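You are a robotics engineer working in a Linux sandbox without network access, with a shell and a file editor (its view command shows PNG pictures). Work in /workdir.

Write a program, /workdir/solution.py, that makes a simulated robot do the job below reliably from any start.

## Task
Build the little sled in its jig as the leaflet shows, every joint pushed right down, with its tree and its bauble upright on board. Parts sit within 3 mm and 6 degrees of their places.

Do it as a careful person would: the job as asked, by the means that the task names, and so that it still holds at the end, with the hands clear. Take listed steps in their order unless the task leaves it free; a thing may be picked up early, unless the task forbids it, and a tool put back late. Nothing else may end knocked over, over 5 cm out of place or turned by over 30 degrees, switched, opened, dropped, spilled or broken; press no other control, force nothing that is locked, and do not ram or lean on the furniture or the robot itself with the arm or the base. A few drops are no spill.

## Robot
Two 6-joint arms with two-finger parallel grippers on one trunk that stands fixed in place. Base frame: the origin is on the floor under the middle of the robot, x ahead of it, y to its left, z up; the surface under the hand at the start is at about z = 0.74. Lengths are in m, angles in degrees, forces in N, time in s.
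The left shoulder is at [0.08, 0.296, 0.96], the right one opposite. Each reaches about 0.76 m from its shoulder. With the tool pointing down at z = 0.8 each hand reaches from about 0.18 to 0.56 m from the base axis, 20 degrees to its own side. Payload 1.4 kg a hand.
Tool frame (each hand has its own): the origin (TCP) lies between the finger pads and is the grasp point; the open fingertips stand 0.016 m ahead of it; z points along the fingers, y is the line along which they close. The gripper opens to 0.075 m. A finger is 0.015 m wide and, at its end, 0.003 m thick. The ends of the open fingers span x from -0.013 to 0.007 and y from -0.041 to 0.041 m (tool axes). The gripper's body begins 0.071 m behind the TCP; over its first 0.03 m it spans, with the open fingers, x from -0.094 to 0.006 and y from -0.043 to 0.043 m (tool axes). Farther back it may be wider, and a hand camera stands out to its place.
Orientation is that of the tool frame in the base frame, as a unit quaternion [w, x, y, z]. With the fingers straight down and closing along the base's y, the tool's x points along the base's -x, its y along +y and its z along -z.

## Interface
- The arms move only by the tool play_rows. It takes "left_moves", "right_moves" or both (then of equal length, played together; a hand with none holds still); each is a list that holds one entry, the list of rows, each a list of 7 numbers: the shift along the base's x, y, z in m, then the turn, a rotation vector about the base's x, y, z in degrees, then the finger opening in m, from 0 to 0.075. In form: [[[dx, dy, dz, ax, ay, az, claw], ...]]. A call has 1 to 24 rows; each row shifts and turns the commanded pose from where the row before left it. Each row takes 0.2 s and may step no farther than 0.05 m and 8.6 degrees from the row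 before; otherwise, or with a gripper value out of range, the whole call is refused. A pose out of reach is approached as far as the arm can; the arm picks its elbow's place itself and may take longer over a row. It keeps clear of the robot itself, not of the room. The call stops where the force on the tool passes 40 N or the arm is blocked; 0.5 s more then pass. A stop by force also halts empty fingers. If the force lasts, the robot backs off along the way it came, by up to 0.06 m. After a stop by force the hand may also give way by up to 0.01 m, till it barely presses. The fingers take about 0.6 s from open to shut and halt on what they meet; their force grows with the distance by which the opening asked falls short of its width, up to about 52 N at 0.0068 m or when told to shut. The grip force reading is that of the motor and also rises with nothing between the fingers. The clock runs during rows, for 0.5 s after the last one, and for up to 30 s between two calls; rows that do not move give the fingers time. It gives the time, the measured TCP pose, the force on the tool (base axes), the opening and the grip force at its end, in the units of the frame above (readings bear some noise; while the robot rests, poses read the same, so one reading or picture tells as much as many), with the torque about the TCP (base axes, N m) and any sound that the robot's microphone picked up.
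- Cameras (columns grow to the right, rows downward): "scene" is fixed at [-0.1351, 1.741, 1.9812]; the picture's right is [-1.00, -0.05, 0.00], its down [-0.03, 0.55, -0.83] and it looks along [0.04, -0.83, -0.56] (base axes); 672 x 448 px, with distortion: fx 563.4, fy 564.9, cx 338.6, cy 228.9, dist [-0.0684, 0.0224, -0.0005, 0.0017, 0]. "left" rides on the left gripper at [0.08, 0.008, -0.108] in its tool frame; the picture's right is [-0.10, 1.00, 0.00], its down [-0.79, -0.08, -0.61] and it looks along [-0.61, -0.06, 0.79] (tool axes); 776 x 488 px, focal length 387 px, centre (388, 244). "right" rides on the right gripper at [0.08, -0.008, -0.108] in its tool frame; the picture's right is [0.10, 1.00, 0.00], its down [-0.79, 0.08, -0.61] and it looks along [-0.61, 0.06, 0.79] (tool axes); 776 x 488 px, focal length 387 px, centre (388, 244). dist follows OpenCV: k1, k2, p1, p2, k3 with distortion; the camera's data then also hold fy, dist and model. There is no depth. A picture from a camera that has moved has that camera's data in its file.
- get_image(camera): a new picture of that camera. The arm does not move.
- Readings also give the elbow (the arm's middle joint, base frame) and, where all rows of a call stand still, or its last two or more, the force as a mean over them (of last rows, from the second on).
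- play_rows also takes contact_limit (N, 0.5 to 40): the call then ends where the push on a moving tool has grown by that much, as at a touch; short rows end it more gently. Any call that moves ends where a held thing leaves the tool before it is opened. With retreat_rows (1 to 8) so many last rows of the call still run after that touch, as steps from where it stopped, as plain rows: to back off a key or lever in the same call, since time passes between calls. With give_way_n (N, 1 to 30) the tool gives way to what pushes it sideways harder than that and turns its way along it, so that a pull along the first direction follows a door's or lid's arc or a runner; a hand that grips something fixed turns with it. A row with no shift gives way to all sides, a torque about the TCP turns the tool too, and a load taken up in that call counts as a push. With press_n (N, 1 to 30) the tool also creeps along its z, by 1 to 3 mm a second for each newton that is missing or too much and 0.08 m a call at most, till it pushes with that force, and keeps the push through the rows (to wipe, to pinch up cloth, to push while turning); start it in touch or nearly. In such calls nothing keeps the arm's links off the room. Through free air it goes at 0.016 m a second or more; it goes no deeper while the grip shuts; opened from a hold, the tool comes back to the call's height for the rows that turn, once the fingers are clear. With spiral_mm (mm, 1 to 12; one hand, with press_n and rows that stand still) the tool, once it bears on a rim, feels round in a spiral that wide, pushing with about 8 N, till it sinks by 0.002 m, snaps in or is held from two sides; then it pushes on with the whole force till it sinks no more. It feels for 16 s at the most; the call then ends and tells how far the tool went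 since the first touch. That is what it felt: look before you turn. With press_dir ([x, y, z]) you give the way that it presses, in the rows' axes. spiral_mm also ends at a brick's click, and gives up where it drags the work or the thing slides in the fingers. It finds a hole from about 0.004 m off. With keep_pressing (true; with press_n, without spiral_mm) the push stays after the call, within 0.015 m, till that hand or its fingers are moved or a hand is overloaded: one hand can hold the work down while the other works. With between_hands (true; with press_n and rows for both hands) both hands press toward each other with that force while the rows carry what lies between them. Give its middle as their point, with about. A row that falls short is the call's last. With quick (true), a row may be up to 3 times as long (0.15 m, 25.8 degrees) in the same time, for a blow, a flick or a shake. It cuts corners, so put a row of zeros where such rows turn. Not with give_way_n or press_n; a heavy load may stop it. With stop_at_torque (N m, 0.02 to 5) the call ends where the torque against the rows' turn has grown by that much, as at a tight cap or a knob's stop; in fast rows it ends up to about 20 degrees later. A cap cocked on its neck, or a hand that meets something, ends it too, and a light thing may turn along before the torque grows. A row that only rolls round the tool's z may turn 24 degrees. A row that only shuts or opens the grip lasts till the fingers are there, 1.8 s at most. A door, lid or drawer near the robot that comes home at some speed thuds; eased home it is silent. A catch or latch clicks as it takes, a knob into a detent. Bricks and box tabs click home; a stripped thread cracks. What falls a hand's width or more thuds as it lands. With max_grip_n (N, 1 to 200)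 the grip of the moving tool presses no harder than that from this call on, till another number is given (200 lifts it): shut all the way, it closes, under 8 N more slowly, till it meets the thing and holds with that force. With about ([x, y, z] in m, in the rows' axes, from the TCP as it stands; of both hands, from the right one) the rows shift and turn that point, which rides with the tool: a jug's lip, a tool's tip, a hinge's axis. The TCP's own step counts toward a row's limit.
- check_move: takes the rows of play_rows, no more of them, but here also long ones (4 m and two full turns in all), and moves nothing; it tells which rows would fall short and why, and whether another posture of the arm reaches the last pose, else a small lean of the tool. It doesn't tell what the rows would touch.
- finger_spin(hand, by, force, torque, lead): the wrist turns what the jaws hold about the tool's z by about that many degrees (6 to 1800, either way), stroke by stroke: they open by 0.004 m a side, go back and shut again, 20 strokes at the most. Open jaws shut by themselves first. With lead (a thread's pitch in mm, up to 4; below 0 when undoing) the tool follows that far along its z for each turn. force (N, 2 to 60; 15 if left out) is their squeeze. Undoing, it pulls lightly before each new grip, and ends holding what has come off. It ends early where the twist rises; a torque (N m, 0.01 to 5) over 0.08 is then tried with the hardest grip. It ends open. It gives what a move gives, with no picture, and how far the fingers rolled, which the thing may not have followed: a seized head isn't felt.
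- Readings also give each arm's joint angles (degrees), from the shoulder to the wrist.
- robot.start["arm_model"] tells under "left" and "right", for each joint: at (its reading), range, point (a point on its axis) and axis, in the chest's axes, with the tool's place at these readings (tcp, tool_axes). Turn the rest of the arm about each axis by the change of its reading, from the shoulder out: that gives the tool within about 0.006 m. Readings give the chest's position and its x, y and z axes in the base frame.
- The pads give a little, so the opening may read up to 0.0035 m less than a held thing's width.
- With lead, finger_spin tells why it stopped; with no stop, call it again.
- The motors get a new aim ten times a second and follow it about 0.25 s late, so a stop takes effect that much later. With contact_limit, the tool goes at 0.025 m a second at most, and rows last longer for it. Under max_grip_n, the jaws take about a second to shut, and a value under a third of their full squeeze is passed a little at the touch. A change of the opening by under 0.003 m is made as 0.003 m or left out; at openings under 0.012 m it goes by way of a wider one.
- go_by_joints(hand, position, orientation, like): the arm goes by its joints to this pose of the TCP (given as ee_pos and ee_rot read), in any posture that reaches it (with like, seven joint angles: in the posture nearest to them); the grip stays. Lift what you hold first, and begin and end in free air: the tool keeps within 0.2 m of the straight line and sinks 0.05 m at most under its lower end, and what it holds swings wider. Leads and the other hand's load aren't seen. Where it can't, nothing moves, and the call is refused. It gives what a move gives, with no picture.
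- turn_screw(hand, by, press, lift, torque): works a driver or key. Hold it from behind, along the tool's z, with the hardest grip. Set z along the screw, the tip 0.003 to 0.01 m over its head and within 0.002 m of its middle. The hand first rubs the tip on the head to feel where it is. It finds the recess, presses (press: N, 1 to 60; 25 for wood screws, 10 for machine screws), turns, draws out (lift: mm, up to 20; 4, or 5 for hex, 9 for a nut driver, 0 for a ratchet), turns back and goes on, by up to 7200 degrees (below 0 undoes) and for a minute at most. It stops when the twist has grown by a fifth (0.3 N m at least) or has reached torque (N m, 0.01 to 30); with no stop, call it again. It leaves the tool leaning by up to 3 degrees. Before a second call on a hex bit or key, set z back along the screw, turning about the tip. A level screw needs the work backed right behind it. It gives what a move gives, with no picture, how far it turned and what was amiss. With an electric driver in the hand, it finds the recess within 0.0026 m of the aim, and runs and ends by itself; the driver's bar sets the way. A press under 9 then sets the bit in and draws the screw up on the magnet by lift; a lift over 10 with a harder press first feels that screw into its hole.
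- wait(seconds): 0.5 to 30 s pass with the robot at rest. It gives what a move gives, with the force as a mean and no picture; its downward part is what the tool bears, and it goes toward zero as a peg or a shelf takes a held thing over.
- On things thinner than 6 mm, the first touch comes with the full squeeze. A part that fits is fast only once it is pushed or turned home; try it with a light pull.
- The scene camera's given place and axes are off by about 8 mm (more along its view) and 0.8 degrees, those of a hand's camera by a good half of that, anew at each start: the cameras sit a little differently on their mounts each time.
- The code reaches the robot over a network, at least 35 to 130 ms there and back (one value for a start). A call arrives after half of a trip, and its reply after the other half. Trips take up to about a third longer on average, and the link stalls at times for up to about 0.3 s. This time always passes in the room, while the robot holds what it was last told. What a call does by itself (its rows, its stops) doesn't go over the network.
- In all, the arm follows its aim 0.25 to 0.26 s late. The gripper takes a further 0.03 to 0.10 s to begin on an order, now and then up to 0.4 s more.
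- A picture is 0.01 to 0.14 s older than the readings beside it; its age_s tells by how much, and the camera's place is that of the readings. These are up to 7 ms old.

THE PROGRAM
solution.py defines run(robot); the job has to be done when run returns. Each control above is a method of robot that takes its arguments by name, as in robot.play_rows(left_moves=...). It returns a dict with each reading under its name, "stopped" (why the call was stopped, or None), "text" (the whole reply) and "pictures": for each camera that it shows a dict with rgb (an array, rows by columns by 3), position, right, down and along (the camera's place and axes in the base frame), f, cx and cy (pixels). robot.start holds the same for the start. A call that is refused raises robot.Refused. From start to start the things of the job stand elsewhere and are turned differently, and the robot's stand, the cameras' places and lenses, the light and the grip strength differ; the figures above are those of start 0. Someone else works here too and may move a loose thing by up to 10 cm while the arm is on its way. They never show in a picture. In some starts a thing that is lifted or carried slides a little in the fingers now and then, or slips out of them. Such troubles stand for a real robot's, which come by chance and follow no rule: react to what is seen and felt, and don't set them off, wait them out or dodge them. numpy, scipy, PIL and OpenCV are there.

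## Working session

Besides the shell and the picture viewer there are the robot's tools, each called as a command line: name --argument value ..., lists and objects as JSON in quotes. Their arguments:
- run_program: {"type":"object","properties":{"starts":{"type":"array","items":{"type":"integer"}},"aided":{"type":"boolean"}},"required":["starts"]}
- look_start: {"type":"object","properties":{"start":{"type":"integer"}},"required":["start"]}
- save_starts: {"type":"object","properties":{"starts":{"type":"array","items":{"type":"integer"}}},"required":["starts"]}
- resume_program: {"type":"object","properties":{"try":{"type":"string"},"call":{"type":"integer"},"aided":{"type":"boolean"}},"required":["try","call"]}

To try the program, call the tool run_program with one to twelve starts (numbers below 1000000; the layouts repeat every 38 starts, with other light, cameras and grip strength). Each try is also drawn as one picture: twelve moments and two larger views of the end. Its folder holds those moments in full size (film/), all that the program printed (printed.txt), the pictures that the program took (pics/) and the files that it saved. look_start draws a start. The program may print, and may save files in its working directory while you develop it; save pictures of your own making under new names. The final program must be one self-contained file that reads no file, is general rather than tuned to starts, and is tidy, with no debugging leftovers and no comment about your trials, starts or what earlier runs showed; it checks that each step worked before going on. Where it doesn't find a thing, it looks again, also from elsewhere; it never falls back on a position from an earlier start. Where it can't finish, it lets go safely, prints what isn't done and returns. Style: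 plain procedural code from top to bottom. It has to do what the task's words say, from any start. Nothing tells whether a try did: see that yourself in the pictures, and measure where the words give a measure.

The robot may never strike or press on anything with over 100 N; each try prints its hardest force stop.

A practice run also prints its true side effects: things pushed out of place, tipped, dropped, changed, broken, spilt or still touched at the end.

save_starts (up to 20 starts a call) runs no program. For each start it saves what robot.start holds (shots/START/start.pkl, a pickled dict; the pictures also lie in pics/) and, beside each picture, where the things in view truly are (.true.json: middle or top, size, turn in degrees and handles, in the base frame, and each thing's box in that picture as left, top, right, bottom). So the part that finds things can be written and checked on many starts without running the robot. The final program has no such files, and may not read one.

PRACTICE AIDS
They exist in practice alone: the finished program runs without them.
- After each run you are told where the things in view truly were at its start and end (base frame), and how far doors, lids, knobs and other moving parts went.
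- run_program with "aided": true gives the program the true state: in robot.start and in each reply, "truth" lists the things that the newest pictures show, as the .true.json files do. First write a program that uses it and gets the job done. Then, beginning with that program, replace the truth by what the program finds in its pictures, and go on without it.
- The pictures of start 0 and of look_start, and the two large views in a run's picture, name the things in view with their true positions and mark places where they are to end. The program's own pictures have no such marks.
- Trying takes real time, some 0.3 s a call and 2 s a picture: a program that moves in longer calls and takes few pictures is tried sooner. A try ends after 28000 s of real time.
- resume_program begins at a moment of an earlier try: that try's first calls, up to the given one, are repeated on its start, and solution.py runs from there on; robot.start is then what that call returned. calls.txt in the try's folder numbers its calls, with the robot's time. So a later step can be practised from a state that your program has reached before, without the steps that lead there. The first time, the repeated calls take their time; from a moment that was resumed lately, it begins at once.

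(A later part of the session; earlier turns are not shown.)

```bash
cd /workdir; cat src/p3_arms.py src/p4_routes.py
```

```text
# ---------------------------------------------------------------- the arms
# Joints: turn, shoulder, elbow, wrist pitch, wrist side, roll. An arm's readings miss the true grip
# by a "bias" that a Kalman filter learns from the pictures: a shift of the shoulder, a twist of the
# tool, joint offsets, sag under gravity and a passing error in each joint.

SHOULDERS = {"left": np.array([0.06, 0.3, 0.96]), "right": np.array([0.06, -0.3, 0.96])}
LINKS = np.array([(0, 0, 0), (0.02, 0, 0), (0, 0, 0.264), (0.245, 0, 0.06), (0.074, 0, 0), (0, 0, 0)])
JOINT_AXES = np.eye(3)[[2, 1, 1, 1, 2, 0]]
JOINT_SIGNS = {"left": (-1, 1, 1, 1, 1, -1), "right": (1, 1, 1, 1, -1, 1)}
TOOL = pose((0.1663, 0, -0.044), turn(y=90))
LIMITS = np.array([(-140, 140), (-88, 118), (-62, 85), (-88, 88), (-88, 88), (-118, 118)])
STIFFNESS, FLEX, SLACK = np.array([80, 80, 80, 10, 10, 10]), 0.075, np.array([0.15, 0.35, 0.25, 0.2, 0.2, 0.25])
SHIFT, TWIST, OFFSET, SAG, PASSING = slice(0, 3), slice(3, 9), slice(9, 15), slice(15, 21), slice(21, 27)
BIAS_SD = np.r_[[0.008] * 3, [0.005] * 3, [2.0] * 3, 1.5, [1.0] * 5, [0.3] * 6, [0.15] * 3, [0.3] * 3]


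def joint_frames(hand, q):
    frames = [pose(SHOULDERS[hand])]
    for link, R in zip(LINKS, Rotation.from_rotvec(JOINT_AXES * q[:, None], degrees=True).as_matrix()):
        frames.append(frames[-1] @ pose(link, R))
    return np.array(frames[1:] + [frames[-1] @ TOOL])


def joints_for(hand, T):
    """Joint angles for tool poses in the base frame, and how many degrees the tightest joint has left."""
    W = T @ inv(TOOL)
    x, y, z = np.moveaxis(W[..., :3, 3] - SHOULDERS[hand], -1, 0)
    yaw = np.arctan2(y, x)
    c, s = np.cos(yaw)[..., None], np.sin(yaw)[..., None]
    ahead, aside = c * W[..., 0, :3] + s * W[..., 1, :3], c * W[..., 1, :3] - s * W[..., 0, :3]
    pitch = np.arctan2(-W[..., 2, 0], ahead[..., 0])
    out, up = np.hypot(x, y) - LINKS[1, 0] - LINKS[4, 0] * np.cos(pitch), z + LINKS[4, 0] * np.sin(pitch)
    upper, fore = norm(LINKS[2:4])
    bend = np.arccos(((out ** 2 + up ** 2 - upper ** 2 - fore ** 2) / (2 * upper * fore)).clip(-1, 1))
    shoulder = np.arctan2(out, up) - np.arctan2(fore * np.sin(bend), upper + fore * np.cos(bend))
    elbow = bend - np.arctan2(LINKS[3, 0], LINKS[3, 2])
    q = np.degrees(np.stack([yaw, shoulder, elbow, pitch - shoulder - elbow, np.arcsin(aside[..., 0].clip(-1, 1)),
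                             np.arctan2(-aside[..., 2], aside[..., 1])], -1))
    return q, np.minimum(q - LIMITS[:, 0], LIMITS[:, 1] - q).min(-1)


def joint_errors(hand, q, bias):
    frames = joint_frames(hand, q)
    masses = ((2, 1.0, frames[2, :3, 3]), (3, 0.8, frames[3, :3, 3]), (6, 0.8, apply(frames[5], (0.06, 0, 0))))
    load = [sum(mass * np.cross(p - frames[i, :3, 3], -9.8 * UP) @ frames[i, :3, :3] @ JOINT_AXES[i]
                for last, mass, p in masses if i < last) for i in range(6)]
    return bias[OFFSET] + bias[SAG] * load + bias[PASSING]


def true_pose(hand, q, bias):
    T = joint_frames(hand, q + joint_errors(hand, q, bias))[-1]
    return STATE["base"] @ shifted(T, bias[SHIFT]) @ twist(bias[TWIST])


def rough_joints(hand, T):
    """Joints and their margin for world poses of the grip, with the joint errors of the present posture."""
    arm = ARMS[hand]
    q, margin = joints_for(hand, pose(-arm["bias"][SHIFT]) @ inv(STATE["base"]) @ T @ inv(twist(arm["bias"][TWIST])))
    q = q - joint_errors(hand, arm["joints"], arm["bias"])
    return q, np.minimum(margin, np.minimum(q - LIMITS[:, 0], LIMITS[:, 1] - q).min(-1))


def posture_for(hand, T):
    """What the joints read when the grip is at the world pose T."""
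    arm, q = ARMS[hand], rough_joints(hand, T)[0]
    return q + joint_errors(hand, arm["joints"], arm["bias"]) - joint_errors(hand, q, arm["bias"])


def reading_for(hand, T):
    return joint_frames(hand, posture_for(hand, T))[-1]


def bias_rows(hand, q):
    bias = ARMS[hand]["bias"]
    back = inv(true_pose(hand, q, bias))
    return np.array([twist_of(back @ true_pose(hand, q, bias + step)) / step.max() for step in np.diag(BIAS_SD) / 20]).T


def learn(view):
    """Takes the fitted pose of a view's hand into its arm's bias."""
    hand, arm = view["hand"], ARMS[view["hand"]]
    J = bias_rows(hand, view["joints"])
    prior = J @ arm["covariance"] @ J.T
    gain = arm["covariance"] @ J.T @ inv(prior)
    for _ in range(2):
        arm["bias"] = arm["bias"] + gain @ twist_of(inv(true_pose(hand, view["joints"], arm["bias"])) @ view["T"])
    arm["covariance"] = arm["covariance"] - gain @ (prior - view["covariance"]) @ gain.T
    arm["T"] = true_pose(hand, arm["joints"], arm["bias"])


def forget(hand, q_before, q):
    """The passing errors fade as the arm moves."""
    arm, kept = ARMS[hand], np.ones(len(BIAS_SD))
    kept[PASSING] = np.exp(-(norm(q - q_before) + 0.3) / 20)
    arm["bias"] = arm["bias"] * kept
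    arm["covariance"] = arm["covariance"] * np.outer(kept, kept) + np.diag((1 - kept ** 2) * BIAS_SD ** 2)


def read_pose(hand, reply):
    q = (np.delete(reply[hand + "_joint angles"], 2) - (0, 0, 90, 0, 90, 0)) * JOINT_SIGNS[hand]
    return pose(reply[hand + "_ee_pos"], joint_frames(hand, q)[-1, :3, :3])


def take_readings(reply):
    """A loaded joint bends beyond its motor, by a share of what that motor lags behind its command."""
    for hand, arm in ARMS.items():
        read = read_pose(hand, reply)
        q = (1 + FLEX) * joints_for(hand, read)[0] - FLEX * joints_for(hand, arm["aim"])[0]
        forget(hand, arm.get("joints", q), q)
        arm.update(read=read, joints=q, T=true_pose(hand, q, arm["bias"]), width=reply[hand + "_width"],
                   squeeze=reply[hand + "_finger_force"],
                   force=STATE["base"][:3, :3] @ reply.get(hand + "_mean force", reply[hand + "_contact_force"]))


def set_up(robot):
    SHAPES.update(make_shapes())
    STATE.update(robot=robot, base=pose(-TABLE * UP), built={})
    for hand in HANDS:
        ARMS[hand] = {"bias": np.zeros(len(BIAS_SD)), "covariance": np.diag(BIAS_SD ** 2), "claw": OPEN,
                      "aim": read_pose(hand, robot.start), "holds": None, "adrift": False}
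    take_readings(robot.start)
    for hand, arm in ARMS.items():
        picture = robot.start["pictures"][hand]
        axes = Rotation.from_matrix(np.array([picture[key] for key in ("right", "down", "along")]).T).as_matrix()
        arm["camera"] = inv(arm["read"]) @ pose(picture["position"], axes)


def expect(view):
    """Puts a view where its arm's readings and bias say that it was taken."""
    arm, J = ARMS[view["hand"]], bias_rows(view["hand"], view["joints"])
    view["T"] = true_pose(view["hand"], view["joints"], arm["bias"])
    view["prior"] = view["covariance"] = J @ arm["covariance"] @ J.T
    return view


def look(hand):
    return expect(make_view(hand, STATE["robot"].get_image(camera=hand)["pictures"][hand]))


# ---------------------------------------------------------------- moving

TABLE, OPEN = 0.74, 0.075


def play(hand, aims, claw=None, rest=0, stride=0.045, swing=8.0, **options):
    """Takes the commanded pose (base frame) through the aims. Returns why it fell short, if it did."""
    arm, rows, last = ARMS[hand], [], ARMS[hand]["aim"]
    arm["claw"] = arm["claw"] if claw is None else float(np.clip(claw, 0, OPEN))
    for aim in aims:
        step, last = gap(last, aim), aim
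        count = int(max(norm(step[:3]) / stride, norm(step[3:]) / swing)) + 1
        rows += [[*step / count, arm["claw"]]] * count
    rows = np.array(rows + [[0] * 6 + [arm["claw"]]] * rest)
    for some in np.split(rows, range(24, len(rows), 24)):
        reply = STATE["robot"].play_rows(**{hand + "_moves": [some.tolist()]}, **options)
        short = re.search(r"out of reach.*row (\d+):.*short by ([\d.]+) m", reply["text"])
        if short:
            some, arm["adrift"] = some[:int(short[1])], True
            some[-1] *= max(1 - float(short[2]) / max(norm(some[-1, :3]), 1e-6), 0)
        for row in some:
            arm["aim"] = pose(arm["aim"][:3, 3] + row[:3], turn(*row[3:6]) @ arm["aim"][:3, :3])
        if reply["stopped"]:
            arm["aim"], arm["adrift"] = read_pose(hand, reply), True
        take_readings(reply)
        if reply["stopped"] or short:
            return reply["stopped"] or "out of reach"
    return None


def glide(hand, T, **options):
    return play(hand, [reading_for(hand, T)], **options)


def resync(hand):
    """In free air the command leads each joint by no more than its friction."""
    arm = ARMS[hand]
    q = joints_for(hand, arm["read"])[0]
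    arm.update(aim=joint_frames(hand, q + (joints_for(hand, arm["aim"])[0] - q).clip(-SLACK, SLACK))[-1], adrift=False)


def swing_through(hand, postures):
    """Moves the joints evenly from posture to posture, pausing at each."""
    start, aims = joints_for(hand, ARMS[hand]["aim"])[0], []
    for end in postures:
        steps = np.linspace(start, end, int(abs(end - start).max() / 5) + 2)
        aims += [joint_frames(hand, q)[-1] for q in (*steps[1:], end)]
        start = end
    stopped = play(hand, aims)
    if not stopped:
        resync(hand)
    return stopped


def nudge(hand, T):
    """Moves the command by what the grip still lacks of T, without letting it run far ahead of a hand that is
    held up. The shoulder moves in jerks, so it is left alone where the other joints can make up for it."""
    arm = ARMS[hand]
    frames, miss = joint_frames(hand, arm["joints"]), posture_for(hand, T) - arm["joints"]
    axes = np.einsum("ijk,ik->ij", frames[:6, :3, :3], JOINT_AXES)
    J = (np.c_[np.radians(np.cross(axes, frames[6, :3, 3] - frames[:6, :3, 3])), axes] / spread(0.3, 0.5, 0.8)).T
    step = np.linalg.lstsq(J * (1, 0, 1, 1, 1, 1), J @ miss, rcond=None)[0]
    step = miss if norm(J @ (step - miss)) > 1.2 else 0.85 * step
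    lead = joints_for(hand, arm["aim"])[0] - arm["joints"]
    lead *= min(0.014 / max(norm(gap(frames[-1], arm["aim"])[:3]), 1e-6), 1)
    return play(hand, [joint_frames(hand, arm["joints"] + lead + step)[-1]], rest=1, stride=0.015)


def wander(hand, T):
    """By how much the grip's height strays from move to move at T: the straighter the arm, the more."""
    return MM / np.sin(np.radians(np.clip(rough_joints(hand, T)[0][2] + 76, 18, 90)))


def miss_of(hand, T):
    """How far the grip is from T; its height and its turn count less."""
    return norm(gap(ARMS[hand]["T"], T) * (1, 1, 0.6 * MM / wander(hand, T), 0.5 * MM, 0.5 * MM, 0.5 * MM))


def settle(hand, T, within=0.8 * MM, floor=-np.inf):
    """Glides to T and works off what the joints' friction leaves, more easily content with each try.
    It gives up once the grip has dipped under the floor's height."""
    for i in range(7):
        if miss_of(hand, T) < within * (1 + 0.2 * i) or i and ARMS[hand]["T"][2, 3] < floor:
            break
        chance = 2 * (wander(hand, T) - MM)
        stopped = nudge(hand, shifted(T, 0.6 * UP * np.clip(ARMS[hand]["T"][2, 3] - T[2, 3], -chance, chance)))
        if stopped:
            return stopped
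    return None


def loaded_aim(hand, T, force, point):
    """The command under which the arm, held at T, bears on a point with a force (both in the world frame)."""
    bias, q = ARMS[hand]["bias"], posture_for(hand, T)
    frames = STATE["base"] @ pose(bias[SHIFT]) @ joint_frames(hand, q + joint_errors(hand, q, bias))[:6]
    torque = (np.cross(point - frames[:, :3, 3], force) * np.einsum("ijk,ik->ij", frames[:, :3, :3], JOINT_AXES)).sum(1)
    return joint_frames(hand, q + np.degrees(torque / STIFFNESS) * (1 + FLEX))[-1]


def relax(hand):
    """Takes the load off an arm that bears on something."""
    arm = ARMS[hand]
    play(hand, [arm["read"]], stride=0.012, rest=3)
    for _ in range(4):
        if arm["adrift"] and norm(arm["force"]) > 6:
            eased = loaded_aim(hand, arm["T"], 0.7 * arm["force"], arm["T"][:3, 3])
            play(hand, [eased @ inv(arm["read"]) @ arm["aim"]], stride=0.012, rest=3)

# ---------------------------------------------------------------- keeping clear

TRUNK = np.array([[(-0.3, -0.42, 0), (0.172, 0.42, 0.858)], [(-0.3, -0.08, 0), (0, 0.08, 2)]])
ARM_GAP, PATH_GAP = 0.065, 0.025


def moved_balls(T, balls):
    """Balls (centre, radius) carried by one pose or by a stack of poses."""
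    centres = balls[:, :3] @ np.swapaxes(T[..., :3, :3], -1, -2) + T[..., None, :3, 3]
    return np.concatenate([centres, np.broadcast_to(balls[:, 3:], (*centres.shape[:-1], 1))], -1)


def shape_balls(shape, T):
    balls = np.c_[shape["point"][::5], np.full(len(shape["point"][::5]), MM)]
    return moved_balls(T, np.r_[balls, [[0, 0, 0, shape["ball"]]]] if "ball" in shape else balls)


def hand_balls(hand):
    """The gripper with what it holds, in the grip's frame."""
    arm = ARMS[hand]
    balls, held = gripper_balls(max(arm["width"], arm["claw"])), THINGS.get(arm["holds"])
    return np.r_[balls, shape_balls(held["shape"], held["in_hand"])] if held else balls


def link_balls(hand, q):
    """The shoulder's foot and the upper arm (9 balls), then the forearm."""
    frames = joint_frames(hand, q)
    shoulder, elbow, wrist = frames[1:4, :3, 3]
    centres = np.r_[np.linspace(shoulder - (0.01, 0, 0.1), shoulder, 3), np.linspace(shoulder, elbow, 6),
                    np.linspace(apply(frames[2], (0, 0, 0.06)), wrist, 6)]
    return moved_balls(STATE["base"], np.c_[centres, np.full(15, 0.045)])


def arm_balls(hand, q=None):
    q = ARMS[hand]["joints"] if q is None else q
    return np.r_[link_balls(hand, q), moved_balls(true_pose(hand, q, ARMS[hand]["bias"]), hand_balls(hand))]


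def ball_gap(first, second):
    return (cdist(first[:, :3], second[:, :3]) - first[:, 3:] - second[:, 3]).min()


def clearance(balls, names=None, table=True):
    """Least distance of each set of balls from the table, the trunk and the things that stand about."""
    P = balls[..., :3].reshape(-1, 3)
    in_base = apply(inv(STATE["base"]), P)
    distance = np.min([P[:, 2] + (not table), *[norm(in_base - in_base.clip(*box)) for box in TRUNK]], 0)
    for name in THINGS if names is None else names:
        if not THINGS[name]["hand"]:
            distance = np.minimum(distance, distance_to(THINGS[name]["shape"], THINGS[name]["T"], P, 0.075))
    return (distance.reshape(balls.shape[:-1]) - balls[..., 3]).min(-1)


def path_is_clear(hand, postures, others, caution):
    """Whether an even swing through the postures keeps off the room, the arm itself and the given balls.
    Where it passes close to something, it is looked at in finer steps."""
    knots = np.r_[0, np.cumsum(abs(np.diff(postures, axis=0)).max(1) + 1e-6)]
    samples, carried, bias = np.r_[np.arange(0, knots[-1], 2.5), knots], hand_balls(hand), ARMS[hand]["bias"]
    for _ in range(2):
        samples = np.unique(samples)
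        steps = np.array([np.interp(samples, knots, angles) for angles in np.transpose(postures)]).T
        links = np.array([link_balls(hand, q) for q in steps])
        hands = moved_balls(np.array([true_pose(hand, q, bias) for q in steps]), carried)
        room = clearance(np.concatenate([links[:, 9:], hands], 1))
        way = np.r_[0, np.cumsum(norm(np.diff(hands[:, 0, :3], axis=0)))]
        need = np.minimum(room[0] + 0.15 * way, room[-1] + 0.15 * (way[-1] - way)).clip(0, PATH_GAP) * caution - 2 * MM
        if (room < np.minimum(need, room[0] - 2 * MM + 0.05 * way)).any():
            return False
        close = np.minimum(room[:-1], room[1:]) < 0.018
        samples = np.r_[samples, np.linspace(samples[:-1], samples[1:], 7)[1:-1, close].ravel()]
    for limit, gaps in ((0.005, [ball_gap(a[:9], b[::3]) for a, b in zip(links, hands)]),
                        (ARM_GAP, [ball_gap(np.r_[a, b[::3]], others) for a, b in zip(links, hands)])):
        if min(gaps) < min(limit, gaps[0] - MM, max(gaps[-1] - MM, limit - 0.01)):
            return False
    return True


def raised(hand, T, lift):
    """The posture for T lifted by so much. Where that is out of reach, the hand falls short or the wrist gives way."""
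    q = posture_for(hand, shifted(T, UP * lift))
    q += max(LIMITS[2, 0] + 5 - q[2], 0) * np.array([0, -0.49, 1, -0.51, 0, 0])
    return q.clip(LIMITS[:, 0] + 2, LIMITS[:, 1] - 2)


def route(hand, T, others):
    """Postures that take the hand to T without touching anything, or None."""
    arm, dice = ARMS[hand], np.random.default_rng(0)
    start, end = arm["joints"], posture_for(hand, T)
    if ball_gap(arm_balls(hand, end), others) < ARM_GAP - 0.012:
        return None
    ways = [[]]
    for height in (0.12, 0.17, 0.22, 0.28):
        ways.append([raised(hand, pose_, height - pose_[2, 3]) for pose_ in (arm["T"], T) if pose_[2, 3] < height])
    for _ in range(25):
        way = ways[dice.integers(2, 5)]
        via = (start + end) / 2 + dice.normal(0, 12, 6) + (0, -25, 10, 0, 0, 0)
        ways.append(way[:1] + [via.clip(LIMITS[:, 0] + 5, LIMITS[:, 1] - 5)] + way[1:])
    for caution, some in ((1, ways[:5]), (0.7, ways), (0.35, ways[:12])):
        for way in some:
            if path_is_clear(hand, [start, *way, end], others, caution):
                return [*way, end]
    return None


def parking_pose(hand):
    side = 1 if hand == "left" else -1
    return STATE["base"] @ pose((0.3, 0.42 * side, 1.0), turn(z=25 * side) @ turn(y=-10) @ DOWNWARD)


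def draw_back(hand):
    """Moves a hand that has come too near the other arm straight away from it, if there is room."""
    mine, others = arm_balls(hand), arm_balls(other_than(hand))
    nearness = np.exp(-(cdist(mine[:, :3], others[:, :3]) - mine[:, 3:] - others[:, 3]) / 0.015)
    way = unit(nearness.sum(1) @ mine[:, :3] - nearness.sum(0) @ others[:, :3])
    T = shifted(ARMS[hand]["T"], 0.04 * unit(np.r_[way[:2], max(way[2], 0)]))
    if clearance(moved_balls(T, hand_balls(hand))) > 0.005:
        glide(hand, T)


def travel(hand, T, may_park=True):
    """Brings the hand to T through free air; the other hand makes room if need be."""
    arm, other = ARMS[hand], other_than(hand)
    for _ in range(3):
        if arm["adrift"]:
            resync(hand)
        way = route(hand, T, arm_balls(other))
        stopped = swing_through(hand, way) if way else "no way"
        if not stopped or arm["holds"] and not holding(hand):
            return not stopped
        if way or not may_park: note("travel", hand, stopped)
        if arm["adrift"]:
            resync(hand)
            draw_back(hand)
        if may_park:
            may_park = False
            travel(other, parking_pose(other), False)
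        elif not way:
            break
    return False


# ---------------------------------------------------------------- places to look from

DOWNWARD = np.diag([-1.0, 1, -1])


def viewpoint(hand, target, bearing, dip, distance):
    """The grip's pose from which its camera has the target in the free half of its picture."""
    sight = turn(z=bearing) @ turn(y=dip)[:, 0]
    R = turn(z=bearing) @ turn(y=dip - 71.4) @ DOWNWARD
    return pose(target - sight * distance - R @ ARMS[hand]["camera"][:3, 3], R)


def viewpoints(hand, target, bearing, dip, others):
    """Clear poses that show the target, nearest first to the wanted bearing and dip."""
    wishes = [(abs(turned) / 25 + abs(tilted) / 12 + abs(distance - 0.33) / 0.06, bearing + turned, dip + tilted, distance)
              for turned in range(-90, 91, 15) for tilted in (0, 10, 20, 30) for distance in (0.28, 0.33, 0.39, 0.46)]
    poses = np.array([viewpoint(hand, target, *wish[1:]) for wish in sorted(wishes)])
    postures, margins = rough_joints(hand, poses)
    for T, q in zip(poses[margins > 4], postures[margins > 4]):
        balls = arm_balls(hand, q)
        if clearance(balls[9:]) > PATH_GAP and ball_gap(balls, others) > ARM_GAP + 0.01 and ball_gap(balls[:9], balls[15:]) > 0.01:
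            yield T
```

```bash
cd /workdir; cat src/p5_grasps.py src/p7_survey.py
```

```text
# ---------------------------------------------------------------- choosing grasps
# A pinch is a point of a part, the axis along which the fingers close on it, the width there and a cost.

X, Y = np.eye(3)[:2]
PINCHES = {
    "runner": [((POST, 0, 34), Y, 8, 0), ((-POST, 0, 34), Y, 8, 2), ((-POST, 0, 43), X, 26, 3), ((BACK_POST - 18.5, 0, 43), X, 62.2, 4)],
    "bearer": [((0, 0, 15), X, 8, 0), ((0, 0, 27), Y, 8, 2)],
    "wide slat": [((0, 0, 3), Y, 32, 0)],
    "narrow slat": [((0, 0, 3), Y, 20, 0)],
    "backrest": [((0, 0, 64), X, 8, 0), ((0, 35, 55), X, 8, 2), ((0, -35, 55), X, 8, 2)],
    "tow bar": [((0, 0, 0), turn(y=a) @ X, 13.2, 0) for a in (0, -15, 15)],
    "tree": [((0, 0, 28), Y, 28, 0)],
    "bauble": [((0, 0, 0), Y, 45, 0)],
}
# These hold well enough to carry a part, but not to push it home.
WEAK_PINCHES = {
    "bearer": [((0, y, 15), X, 8, 2) for y in (-24, 24)] + [((0, y, 11), UP, 22, 2) for y in (-21, 21)]
    + [((x, y, 30), Y, 8, 3 + abs(y) / 20) for x in (-3, 3) for y in (-PEG, 0, PEG)],
    "wide slat": [((x, 0, 3), Y, 32, 2) for x in (-30, 30)],
    "narrow slat": [((x, 0, 3), Y, 20, 2) for x in (-30, 30)],
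    "tow bar": [((0, y, 0), turn(y=a) @ X, 13.2, 1 + abs(y) / 24) for y in (-24, 0, 24) for a in (0, -18, 18, -33, 33, 45)]
    + [((0, y, 8), Y, 12, 4) for y in (-52, 52)] + [((0, y, 0), X, 15.8, 3) for y in (-52, 52)],
}
FLIP = turn(z=180)
SPINS = [turn(z=a) for a in range(0, 360, 10)]
SYMMETRIES = {
    "runner": [turn()], "backrest": [turn()], "bearer": [turn(), FLIP], "tree": SPINS, "bauble": SPINS,
    "wide slat": [turn(), turn(x=180)], "narrow slat": [turn(), FLIP, turn(x=180), turn(y=180)],
    "tow bar": [turn(y=a) @ R for a in (0, 90, 180, 270) for R in (turn(), FLIP)],
}
# How a part can rest on the table: the height of its origin, its turn and the cost of leaving it so.
RESTS = {
    "runner": [(4, turn(x=90), 0), (4, turn(x=-90), 0), (0, turn(), 3)],
    "bearer": [(0, turn(), 0), (4, turn(y=90), 1), (4, turn(y=-90), 1)],
    "wide slat": [(0, turn(), 0)], "narrow slat": [(0, turn(), 0)], "tow bar": [(7.9, turn(), 0)],
    "backrest": [(4, turn(y=90), 0), (4, turn(y=-90), 0), (0, turn(), 4)],
    "tree": [(18.1, turn(y=101.5), 0), (0, turn(), 12)],
    "bauble": [(BALL, turn(), 12)],
}
CLAW_ROOM, HOVER, MOVE_COST = 0.012, 0.045, 8


def batches(poses):
    return np.array_split(poses, len(poses) // 600 + 1)


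def fits_around(kind, grasps, width):
    """At which of the grasps only the fingers' pads touch the part."""
    balls = moved_balls(grasps, gripper_balls(width + 2 * MM))
    distance = distance_to(SHAPES[kind], np.eye(4), balls[..., :3].reshape(-1, 3), 0.04)
    return (distance.reshape(balls.shape[:2]) > balls[..., 3]).all(1)


def grasps_of(kind):
    """All grasps of a kind of part: the grip's poses in the part's frame, the widths, the costs, and which are weak."""
    if "grasps" not in SHAPES[kind]:
        poses, facts = [], []
        for weak, pinches in enumerate((PINCHES[kind], WEAK_PINCHES.get(kind, ()))):
            for (point, axis, width, cost), angle, side, (beyond, shallow) in product(pinches, range(0, 360, 5), (1, -1), BITES):
                ahead = turn(*axis * angle) @ np.cross(axis, X if axis[1] else Y)
                R = np.c_[np.cross(side * axis, ahead), side * axis, ahead]
                poses.append(pose(np.array(point) * MM + ahead * (beyond - 16) * MM, R))
                facts.append((width * MM, cost + shallow, weak))
        poses, facts, fits = np.array(poses), np.array(facts), np.zeros(len(poses), bool)
        for width in set(facts[:, 0]):
            k = facts[:, 0] == width
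            fits[k] = np.concatenate([fits_around(kind, some, width) for some in batches(poses[k])])
        SHAPES[kind]["grasps"] = poses[fits], *facts[fits].T
    return SHAPES[kind]["grasps"]


BITES = ((10, 0), (6, 0.4), (2, 1.2), (0, 3))


def twins(kind, T):
    """The poses in which a part looks just as it does at T."""
    middle = pose(UP * 3 * MM * ("slat" in kind))
    if SYMMETRIES[kind] is SPINS and abs(T[2, 2]) < 0.97:
        T = T @ pose(R=turn(z=heading(T[2, :2])))
    return np.array([T @ middle @ pose(R=R) @ inv(middle) for R in SYMMETRIES[kind]])


def nearest_twin(kind, T, other):
    poses = twins(kind, T)
    return poses[np.argmax(np.einsum("nij,ij->n", poses[:, :3, :3], other[:3, :3]))]


def way_out(G):
    """The direction in which open fingers leave a grasp: upward, square to their closing axis."""
    return unit(UP - G[..., :3, 1] * G[..., 2:3, 1])


def finger_room(grips, width, obstacles):
    """How much room fingers, opened for a width, have at each of the grips and on their way out of it.
    Where they close along a slope, the lower one may scoop along the table."""
    balls = moved_balls(grips, gripper_balls(width))
    room, out = (balls[..., 2] - balls[..., 3]).min(-1) + MM, np.c_[way_out(grips), np.zeros(len(grips))]
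    balls = moved_balls(grips, gripper_balls(min(width + CLAW_ROOM, OPEN)))
    for lift in (0, 0.012, 0.028) if obstacles else ():
        left = room > MM
        room[left] = np.minimum(room[left], clearance(balls[left] + out[left, None] * lift, obstacles, False))
    return room


def posture_costs(hand, grips):
    """The cost of working at each of the grips: it grows near the joints' limits and with the arm's stretch."""
    q, margin = rough_joints(hand, grips)
    margin = np.minimum(margin, rough_joints(hand, grips + pose(UP * 0.025) - pose())[1])
    return np.where(margin > 2.5, 8 / margin.clip(1) + ((-36 - q[:, 2]).clip(0) / 10) ** 2, np.inf)


def grasp_costs(kind, choices, obstacles):
    """For each hand and grasp of a part at any of the choices (pose, cost): the cost, infinite where it
    won't do, and the part's pose."""
    grasps, widths = grasps_of(kind)[:2]
    places = np.concatenate([twins(kind, T) for T, _ in choices])
    G = places[:, None] @ grasps
    slope, lean = np.degrees(np.arcsin(abs(G[..., 2, 1]).clip(0, 1))), np.degrees(np.arccos((-G[..., 2, 2]).clip(-1, 1)))
    costs = np.full((2, *lean.shape), np.inf)
    k = (slope < (50 if kind == "tow bar" else 20)) & (lean < 85)
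    for h, hand in enumerate(HANDS):
        costs[h][k] = posture_costs(hand, G[k]) + (lean[k] / 32) ** 2 + (slope[k] / 15) ** 2
    for width in set(widths):
        k = np.isfinite(costs).any(0) & (widths == width)
        room = np.concatenate([finger_room(some, width, obstacles) for some in batches(G[k])])
        costs[:, k] += np.where(room > MM, 2 * MM / room.clip(MM), np.inf)
    costs += np.repeat([cost for _, cost in choices], len(SYMMETRIES[kind]))[:, None]
    return costs.min(1).ravel(), places[costs.argmin(1).ravel()]


def tipped(name):
    """A part's pose and, for a standing plate, those to which leaning fingers may tip it as they shut, with costs."""
    kind, T = THINGS[name]["kind"], THINGS[name]["T"]
    most = 0 if kind not in ("bearer", "backrest") or T[2, 2] < 0.95 or T[2, 3] > 0.01 else 10 if T[2, 3] > 2 * MM else 15
    return [(T @ pose(R=turn(y=a)), 0.35 * abs(a)) for a in range(-most, most + 1, 5)]


def resting_places(name):
    """Poses in which the part could be left to take a new grasp, with costs: on free stretches of the table,
    and for the bauble, which would roll there, in its rack."""
    kind, others = THINGS[name]["kind"], [n for n in THINGS if n != name]
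    spots = free_spots(others, norm(np.subtract(*bounds_of(SHAPES[kind]))) / 2 + 0.025)
    rests = [(pose((*spot[:2], height * MM), turn(z=yaw) @ R) @ pose(-middle_of(kind) * (R.T @ UP == 0)), cost)
             for spot in spots for height, R, cost in RESTS[kind] for yaw in range(0, 360, 360 if kind == "bauble" else 20)]
    outlines = np.array([apply(T, SHAPES[kind]["point"][::12]) * (1, 1, 0) for T, _ in rests])
    rooms = table_room(outlines.reshape(-1, 3), others).reshape(len(rests), -1).min(1) if rests else ()
    rests = [(T, cost + 0.02 / room) for (T, cost), room in zip(rests, rooms) if room > 0.015]
    if kind == "bauble" and "ornament rack" in THINGS:
        rests += [(pose(seats_of(kind)[0, :3, 3], turn(z=yaw) @ turn(y=tilt)), 0)
                  for tilt in (0, 20, 40, 60, 80) for yaw in range(0, 360, 20 if tilt else 360)]
    return rests


def middle_of(kind):
    return np.mean(bounds_of(SHAPES[kind]), 0)


def grasp_cost(name, without=None):
    """The cost of the easiest grasp of a part as it lies."""
    kind, others = THINGS[name]["kind"], [n for n in THINGS if n not in (name, without)]
    return (grasp_costs(kind, tipped(name), others)[0] + np.tile(grasps_of(kind)[2], 2)).min()


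def cheapest_way(start, table, stay, end, base):
    """The cheapest way over one or two rests, from the costs of each grasp at the start, at each rest and at the end.
    Returns its cost and the numbers of its rests."""
    onward = (table + end).min(1) + stay
    last = np.argsort(onward)[:30]
    links = [(table + (table[r] + base)).min(1) + onward[r] + stay for r in last]
    totals = (table + (start + base)).min(1) + np.array([onward, *links])
    i, first = np.unravel_index(totals.argmin(), totals.shape)
    return totals[i, first], [first, last[i - 1]] if i else [first]


def plan_move(name, goals, dislike, final=None):
    """The next move toward one of the goals (pose, cost): hand, grasp, the part's pose before and after, and
    whether that is the goal. Unless this is laid down, the part is first set down elsewhere where that serves better."""
    kind, others = THINGS[name]["kind"], [n for n in THINGS if n != name]
    grasps, widths, base, weak = grasps_of(kind)
    base = np.tile(base, 2) + dislike
    (start, start_place), (end, end_place) = (grasp_costs(kind, choices, others) for choices in (tipped(name), goals))
    end += base + 30 * np.tile(weak, 2)
    best = int(np.argmin(start + end))
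    total, place, direct = np.inf if final is False else (start + end)[best], end_place[best], True
    rests = resting_places(name) if total > start.min() + end.min() + MOVE_COST + 2 and not final else []
    table, checked = np.array([grasp_costs(kind, [(T, 0)], ())[0] for T, _ in rests]), {}
    for _ in range(40 if rests else 0):
        cost, way = cheapest_way(start, table, np.array([cost for _, cost in rests]) + MOVE_COST, end, base)
        if cost < total and way[0] in checked and way[-1] in checked:
            best = int(np.argmin(start + base + table[way[0]]))
            total, place, direct = cost, checked[way[0]][best], False
        if cost >= total:
            break
        for r in set(way) - set(checked):
            table[r], checked[r] = grasp_costs(kind, [(rests[r][0], 0)], others)
    if not np.isfinite(total):
        return None
    g, origin = best % len(grasps), nearest_twin(kind, THINGS[name]["T"], start_place[best])
    return {"hand": HANDS[best // len(grasps)], "grasp": grasps[g], "width": widths[g], "from": origin,
            "lean": inv(origin) @ start_place[best], "to": place, "final": direct, "cost": total}

# ---------------------------------------------------------------- taking stock

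PARTS = {"runner": 2, "bearer": 2, "wide slat": 1, "narrow slat": 2, "backrest": 1, "tow bar": 1, "tree": 1, "bauble": 1}
FIXED = spread(0, 0)


def grip_by_jig(view):
    """The grip's pose relative to the jig, from one view and an arm that is not calibrated yet; or None."""
    poses = poses_to_try("jig", [study(view)], table_grid(0.012), 6)
    guesses = [T @ flip for T in best_poses("jig", poses, [view], 7 * MM, 4, spread(8, 4, 12, 2))
               for flip in (at(), at(-6, yaw=180)) if (T @ flip)[0, 0] > 0]
    quality, T = best_of(*[judge("jig", "jig", T, [view], spread(30, 6), WIDE) for T in guesses])
    if quality < 0.8:
        return None
    add_thing("jig", "jig", T, FIXED)
    fit([view], ["jig"], WIDE)
    del THINGS["jig"]
    return inv(T) @ view["T"]


def calibrate(sightings):
    """Places the robot relative to the jig, and finds the arms' biases, from views with the grips' poses."""
    size = PASSING.start

    def misses(x):
        STATE["base"] = inv(pose((x[0], x[1], TABLE), turn(z=x[2])))
        for i, hand in enumerate(HANDS):
            ARMS[hand]["bias"] = np.r_[x[3 + i * size:][:size], np.zeros(6)] * BIAS_SD
        return np.concatenate([x[3:], *[twist_of(inv(true_pose(view["hand"], view["joints"], ARMS[view["hand"]]["bias"])) @ T)
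                                        / spread(1.5, 0.4) for view, T in sightings]])

    view, T = sightings[0]
    jig = inv(STATE["base"]) @ view["T"] @ inv(T)
    misses(least_squares(misses, np.r_[jig[:2, 3], heading(jig[:, 0]), np.zeros(2 * size)], x_scale="jac", max_nfev=15).x)
    add_thing("jig", "jig", at(), FIXED)


def learn_from(views, names):
    """Goes through the views in their order and learns the arms' biases anew from the named things."""
    for hand, arm in ARMS.items():
        arm["covariance"], last = np.diag(BIAS_SD ** 2), arm["joints"]
        mine = [view for view in views if view["hand"] == hand]
        for view in sorted(mine, key=lambda v: -len(edges_in_sight(v, "jig", {"jig": at()}, {})[0])):
            forget(hand, last, view["joints"])
            last, result = view["joints"], fit([expect(view)], names, WIDE)
            count = sum(n for _, n in result.values())
            if count > 80 and sum(share * n for share, n in result.values()) > 0.7 * count:
                learn(view)
            else:
                expect(view)
        forget(hand, last, arm["joints"])
        arm["T"] = true_pose(hand, arm["joints"], arm["bias"])


def names_of(kind):
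    return [kind if PARTS.get(kind, 1) == 1 else f"{kind} {i + 1}" for i in range(PARTS.get(kind, 1))]


def seats_of(kind):
    return np.array([THINGS[holder]["T"] @ seat for holder, seat in SEATS.get(kind, ()) if holder in THINGS]).reshape(-1, 4, 4)


def guess_on_table(name, kind, views, spots):
    """Looks for a thing in its holder's seats, then on the table at the spots."""
    guess = guess_among(name, kind, views, seats_of(kind))
    if guess[0] * GOOD.get(kind, 0.65) > 0.78:
        return guess
    spots = spots if kind in ("bauble", "wide slat", "narrow slat") and "slat rest" in THINGS else spots[support_under(spots) == 0]
    return best_of(guess, guess_among(name, kind, views, poses_to_try(kind, views, spots, 12 if kind == "tree" else 6)))


def guess_askew(name, kind, views, spots):
    """Looks for a part that has come to lie on other things or leans on them."""
    poses = np.concatenate([poses_to_try(kind, views, spots[::2] + UP * height, 12) for height in (0.008, 0.017, 0.035, 0.065)])
    return guess_among(name, kind, views, poses, 5 * MM, 6, spread(5, 6, 6, 12), spread(5, 6))


def take_stock(views):
    """Enters what the views show: first the big things, which sharpen the arms' calibration, then the small ones,
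    and in the end a fair guess at whatever is still missing."""
    poses = np.array([at(x, y, 0, yaw) for x in range(110, 290, 8) for y in range(-120, 121, 8) for yaw in range(-15, 16, 2)])
    enter("leaflet", "leaflet", guess_among("leaflet", "leaflet", views, poses, 5 * MM, 3, spread(5, 1.5, 0, 0)), FAIR)
    for view in views:
        view.pop("colours", None)
    wide, close = table_spots(views, 0.008, 0.12), table_spots(views, 0.005, 0.05)
    big = ("rack", "ornament rack", "wide slat", "narrow slat", "slat rest", "runner", "backrest", "bearer")
    small = ("tow bar", "bauble", "tree")
    for kinds, least in ((big, 1), (small, 1), (big + small, FAIR)):
        for kind in kinds:
            for name in [name for name in names_of(kind) if name not in THINGS]:
                spots = wide if kind in ("rack", "wide slat", "narrow slat") else close
                enter(name, kind, guess_on_table(name, kind, views, spots), least)
        if kinds is big:
            names = [name for name in THINGS if name != "leaflet"]
            fit(views, names)
            for name in names[1:]:
                THINGS[name]["sd"] = spread(1, 0.5, 0.3, 0.2)
            learn_from(views, names)


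def tour(hand, farther):
    """Views of the table from the hand's side, the second time from farther back and out."""
    side, views = 1 if hand == "left" else -1, []
    for x, y, z, yaw, pitch in ((0.31, 0.38, 0.24, -15, -5), (0.4, 0.38, 0.25, -25, 5), (0.47, 0.33, 0.24, 0, 22),
                                (0.45, 0.1, 0.24, -10, 22), (0.38, 0.11, 0.25, 0, 5), (0.31, 0.12, 0.24, 0, -6)):
        T = pose((x, y * side, TABLE + z), turn(z=yaw * side) @ turn(y=-pitch) @ DOWNWARD)
        T = shifted(T, (-0.02, 0.08 * side, 0)) @ pose(R=turn(z=20 * side) @ turn(y=-8)) if farther else T
        swing_through(hand, [posture_for(hand, STATE["base"] @ T)])
        views.append(look(hand))
    swing_through(hand, [posture_for(hand, parking_pose(hand))])
    return views


def survey():
    """Looks over the table with both hands, calibrates them on the jig and enters what is there.
    Returns whether the jig was found."""
    views = [look(hand) for hand in HANDS]
    for hand in HANDS:
        play(hand, [], claw=CLAW_ROOM, rest=1)
        swing_through(hand, [posture_for(hand, parking_pose(hand))])
    for farther in (False, True):
        for hand in HANDS:
            views += tour(hand, farther)
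            fit_camera_mount(hand, [view for view in views if view["hand"] == hand][::2])
        sightings = [(view, grip_by_jig(expect(view))) for view in views]
        sightings = [(view, T) for view, T in sightings if T is not None]
        note("sightings", [view["hand"][0] for view, _ in sightings])
        if len(sightings) > (not farther):
            calibrate(sightings)
            learn_from(views, ["jig"])
            take_stock(views)
            STATE.update(views=views, covered=covered_ground(views))
            return True
    return False


def things_room(points, names):
    return np.min([distance_to(THINGS[name]["shape"], THINGS[name]["T"], points + UP * 3 * MM, 0.15) for name in names], 0)


def covered_ground(views):
    """The points of the table's plane that neither look bare nor lie at a known thing, as a search tree."""
    points = table_grid(0.01, (0.15, -0.8), (0.8, 0.7))
    return cKDTree(points[(bare_share(views, points) < 0.5) & (things_room(points, THINGS) > 0.012)])


def table_room(points, names):
    """How far points of the table are from the named things, from unknown ones and from its edges."""
    return np.minimum(things_room(points, names), STATE["covered"].query(points, 3)[0][:, 2])


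def free_spots(others, radius):
    """A few places on the table, well apart and if possible with so much room: for both hands and for each."""
    spots, chosen = table_grid(0.01, (0.24, -0.6), (0.62, 0.5)), []
    room = table_room(spots, others)
    for y in (0, 0.3, -0.3) * 2:
        free = (room > 0.4 * radius) & (cdist(spots, [UP, *chosen]).min(1) > 0.08)
        worth = np.minimum(room / radius, 1) - 3 * norm(spots - apply(STATE["base"], (0.33 + 0.3 * abs(y), y, TABLE)))
        chosen += [spots[free][worth[free].argmax()]] if free.any() else []
    return chosen
```

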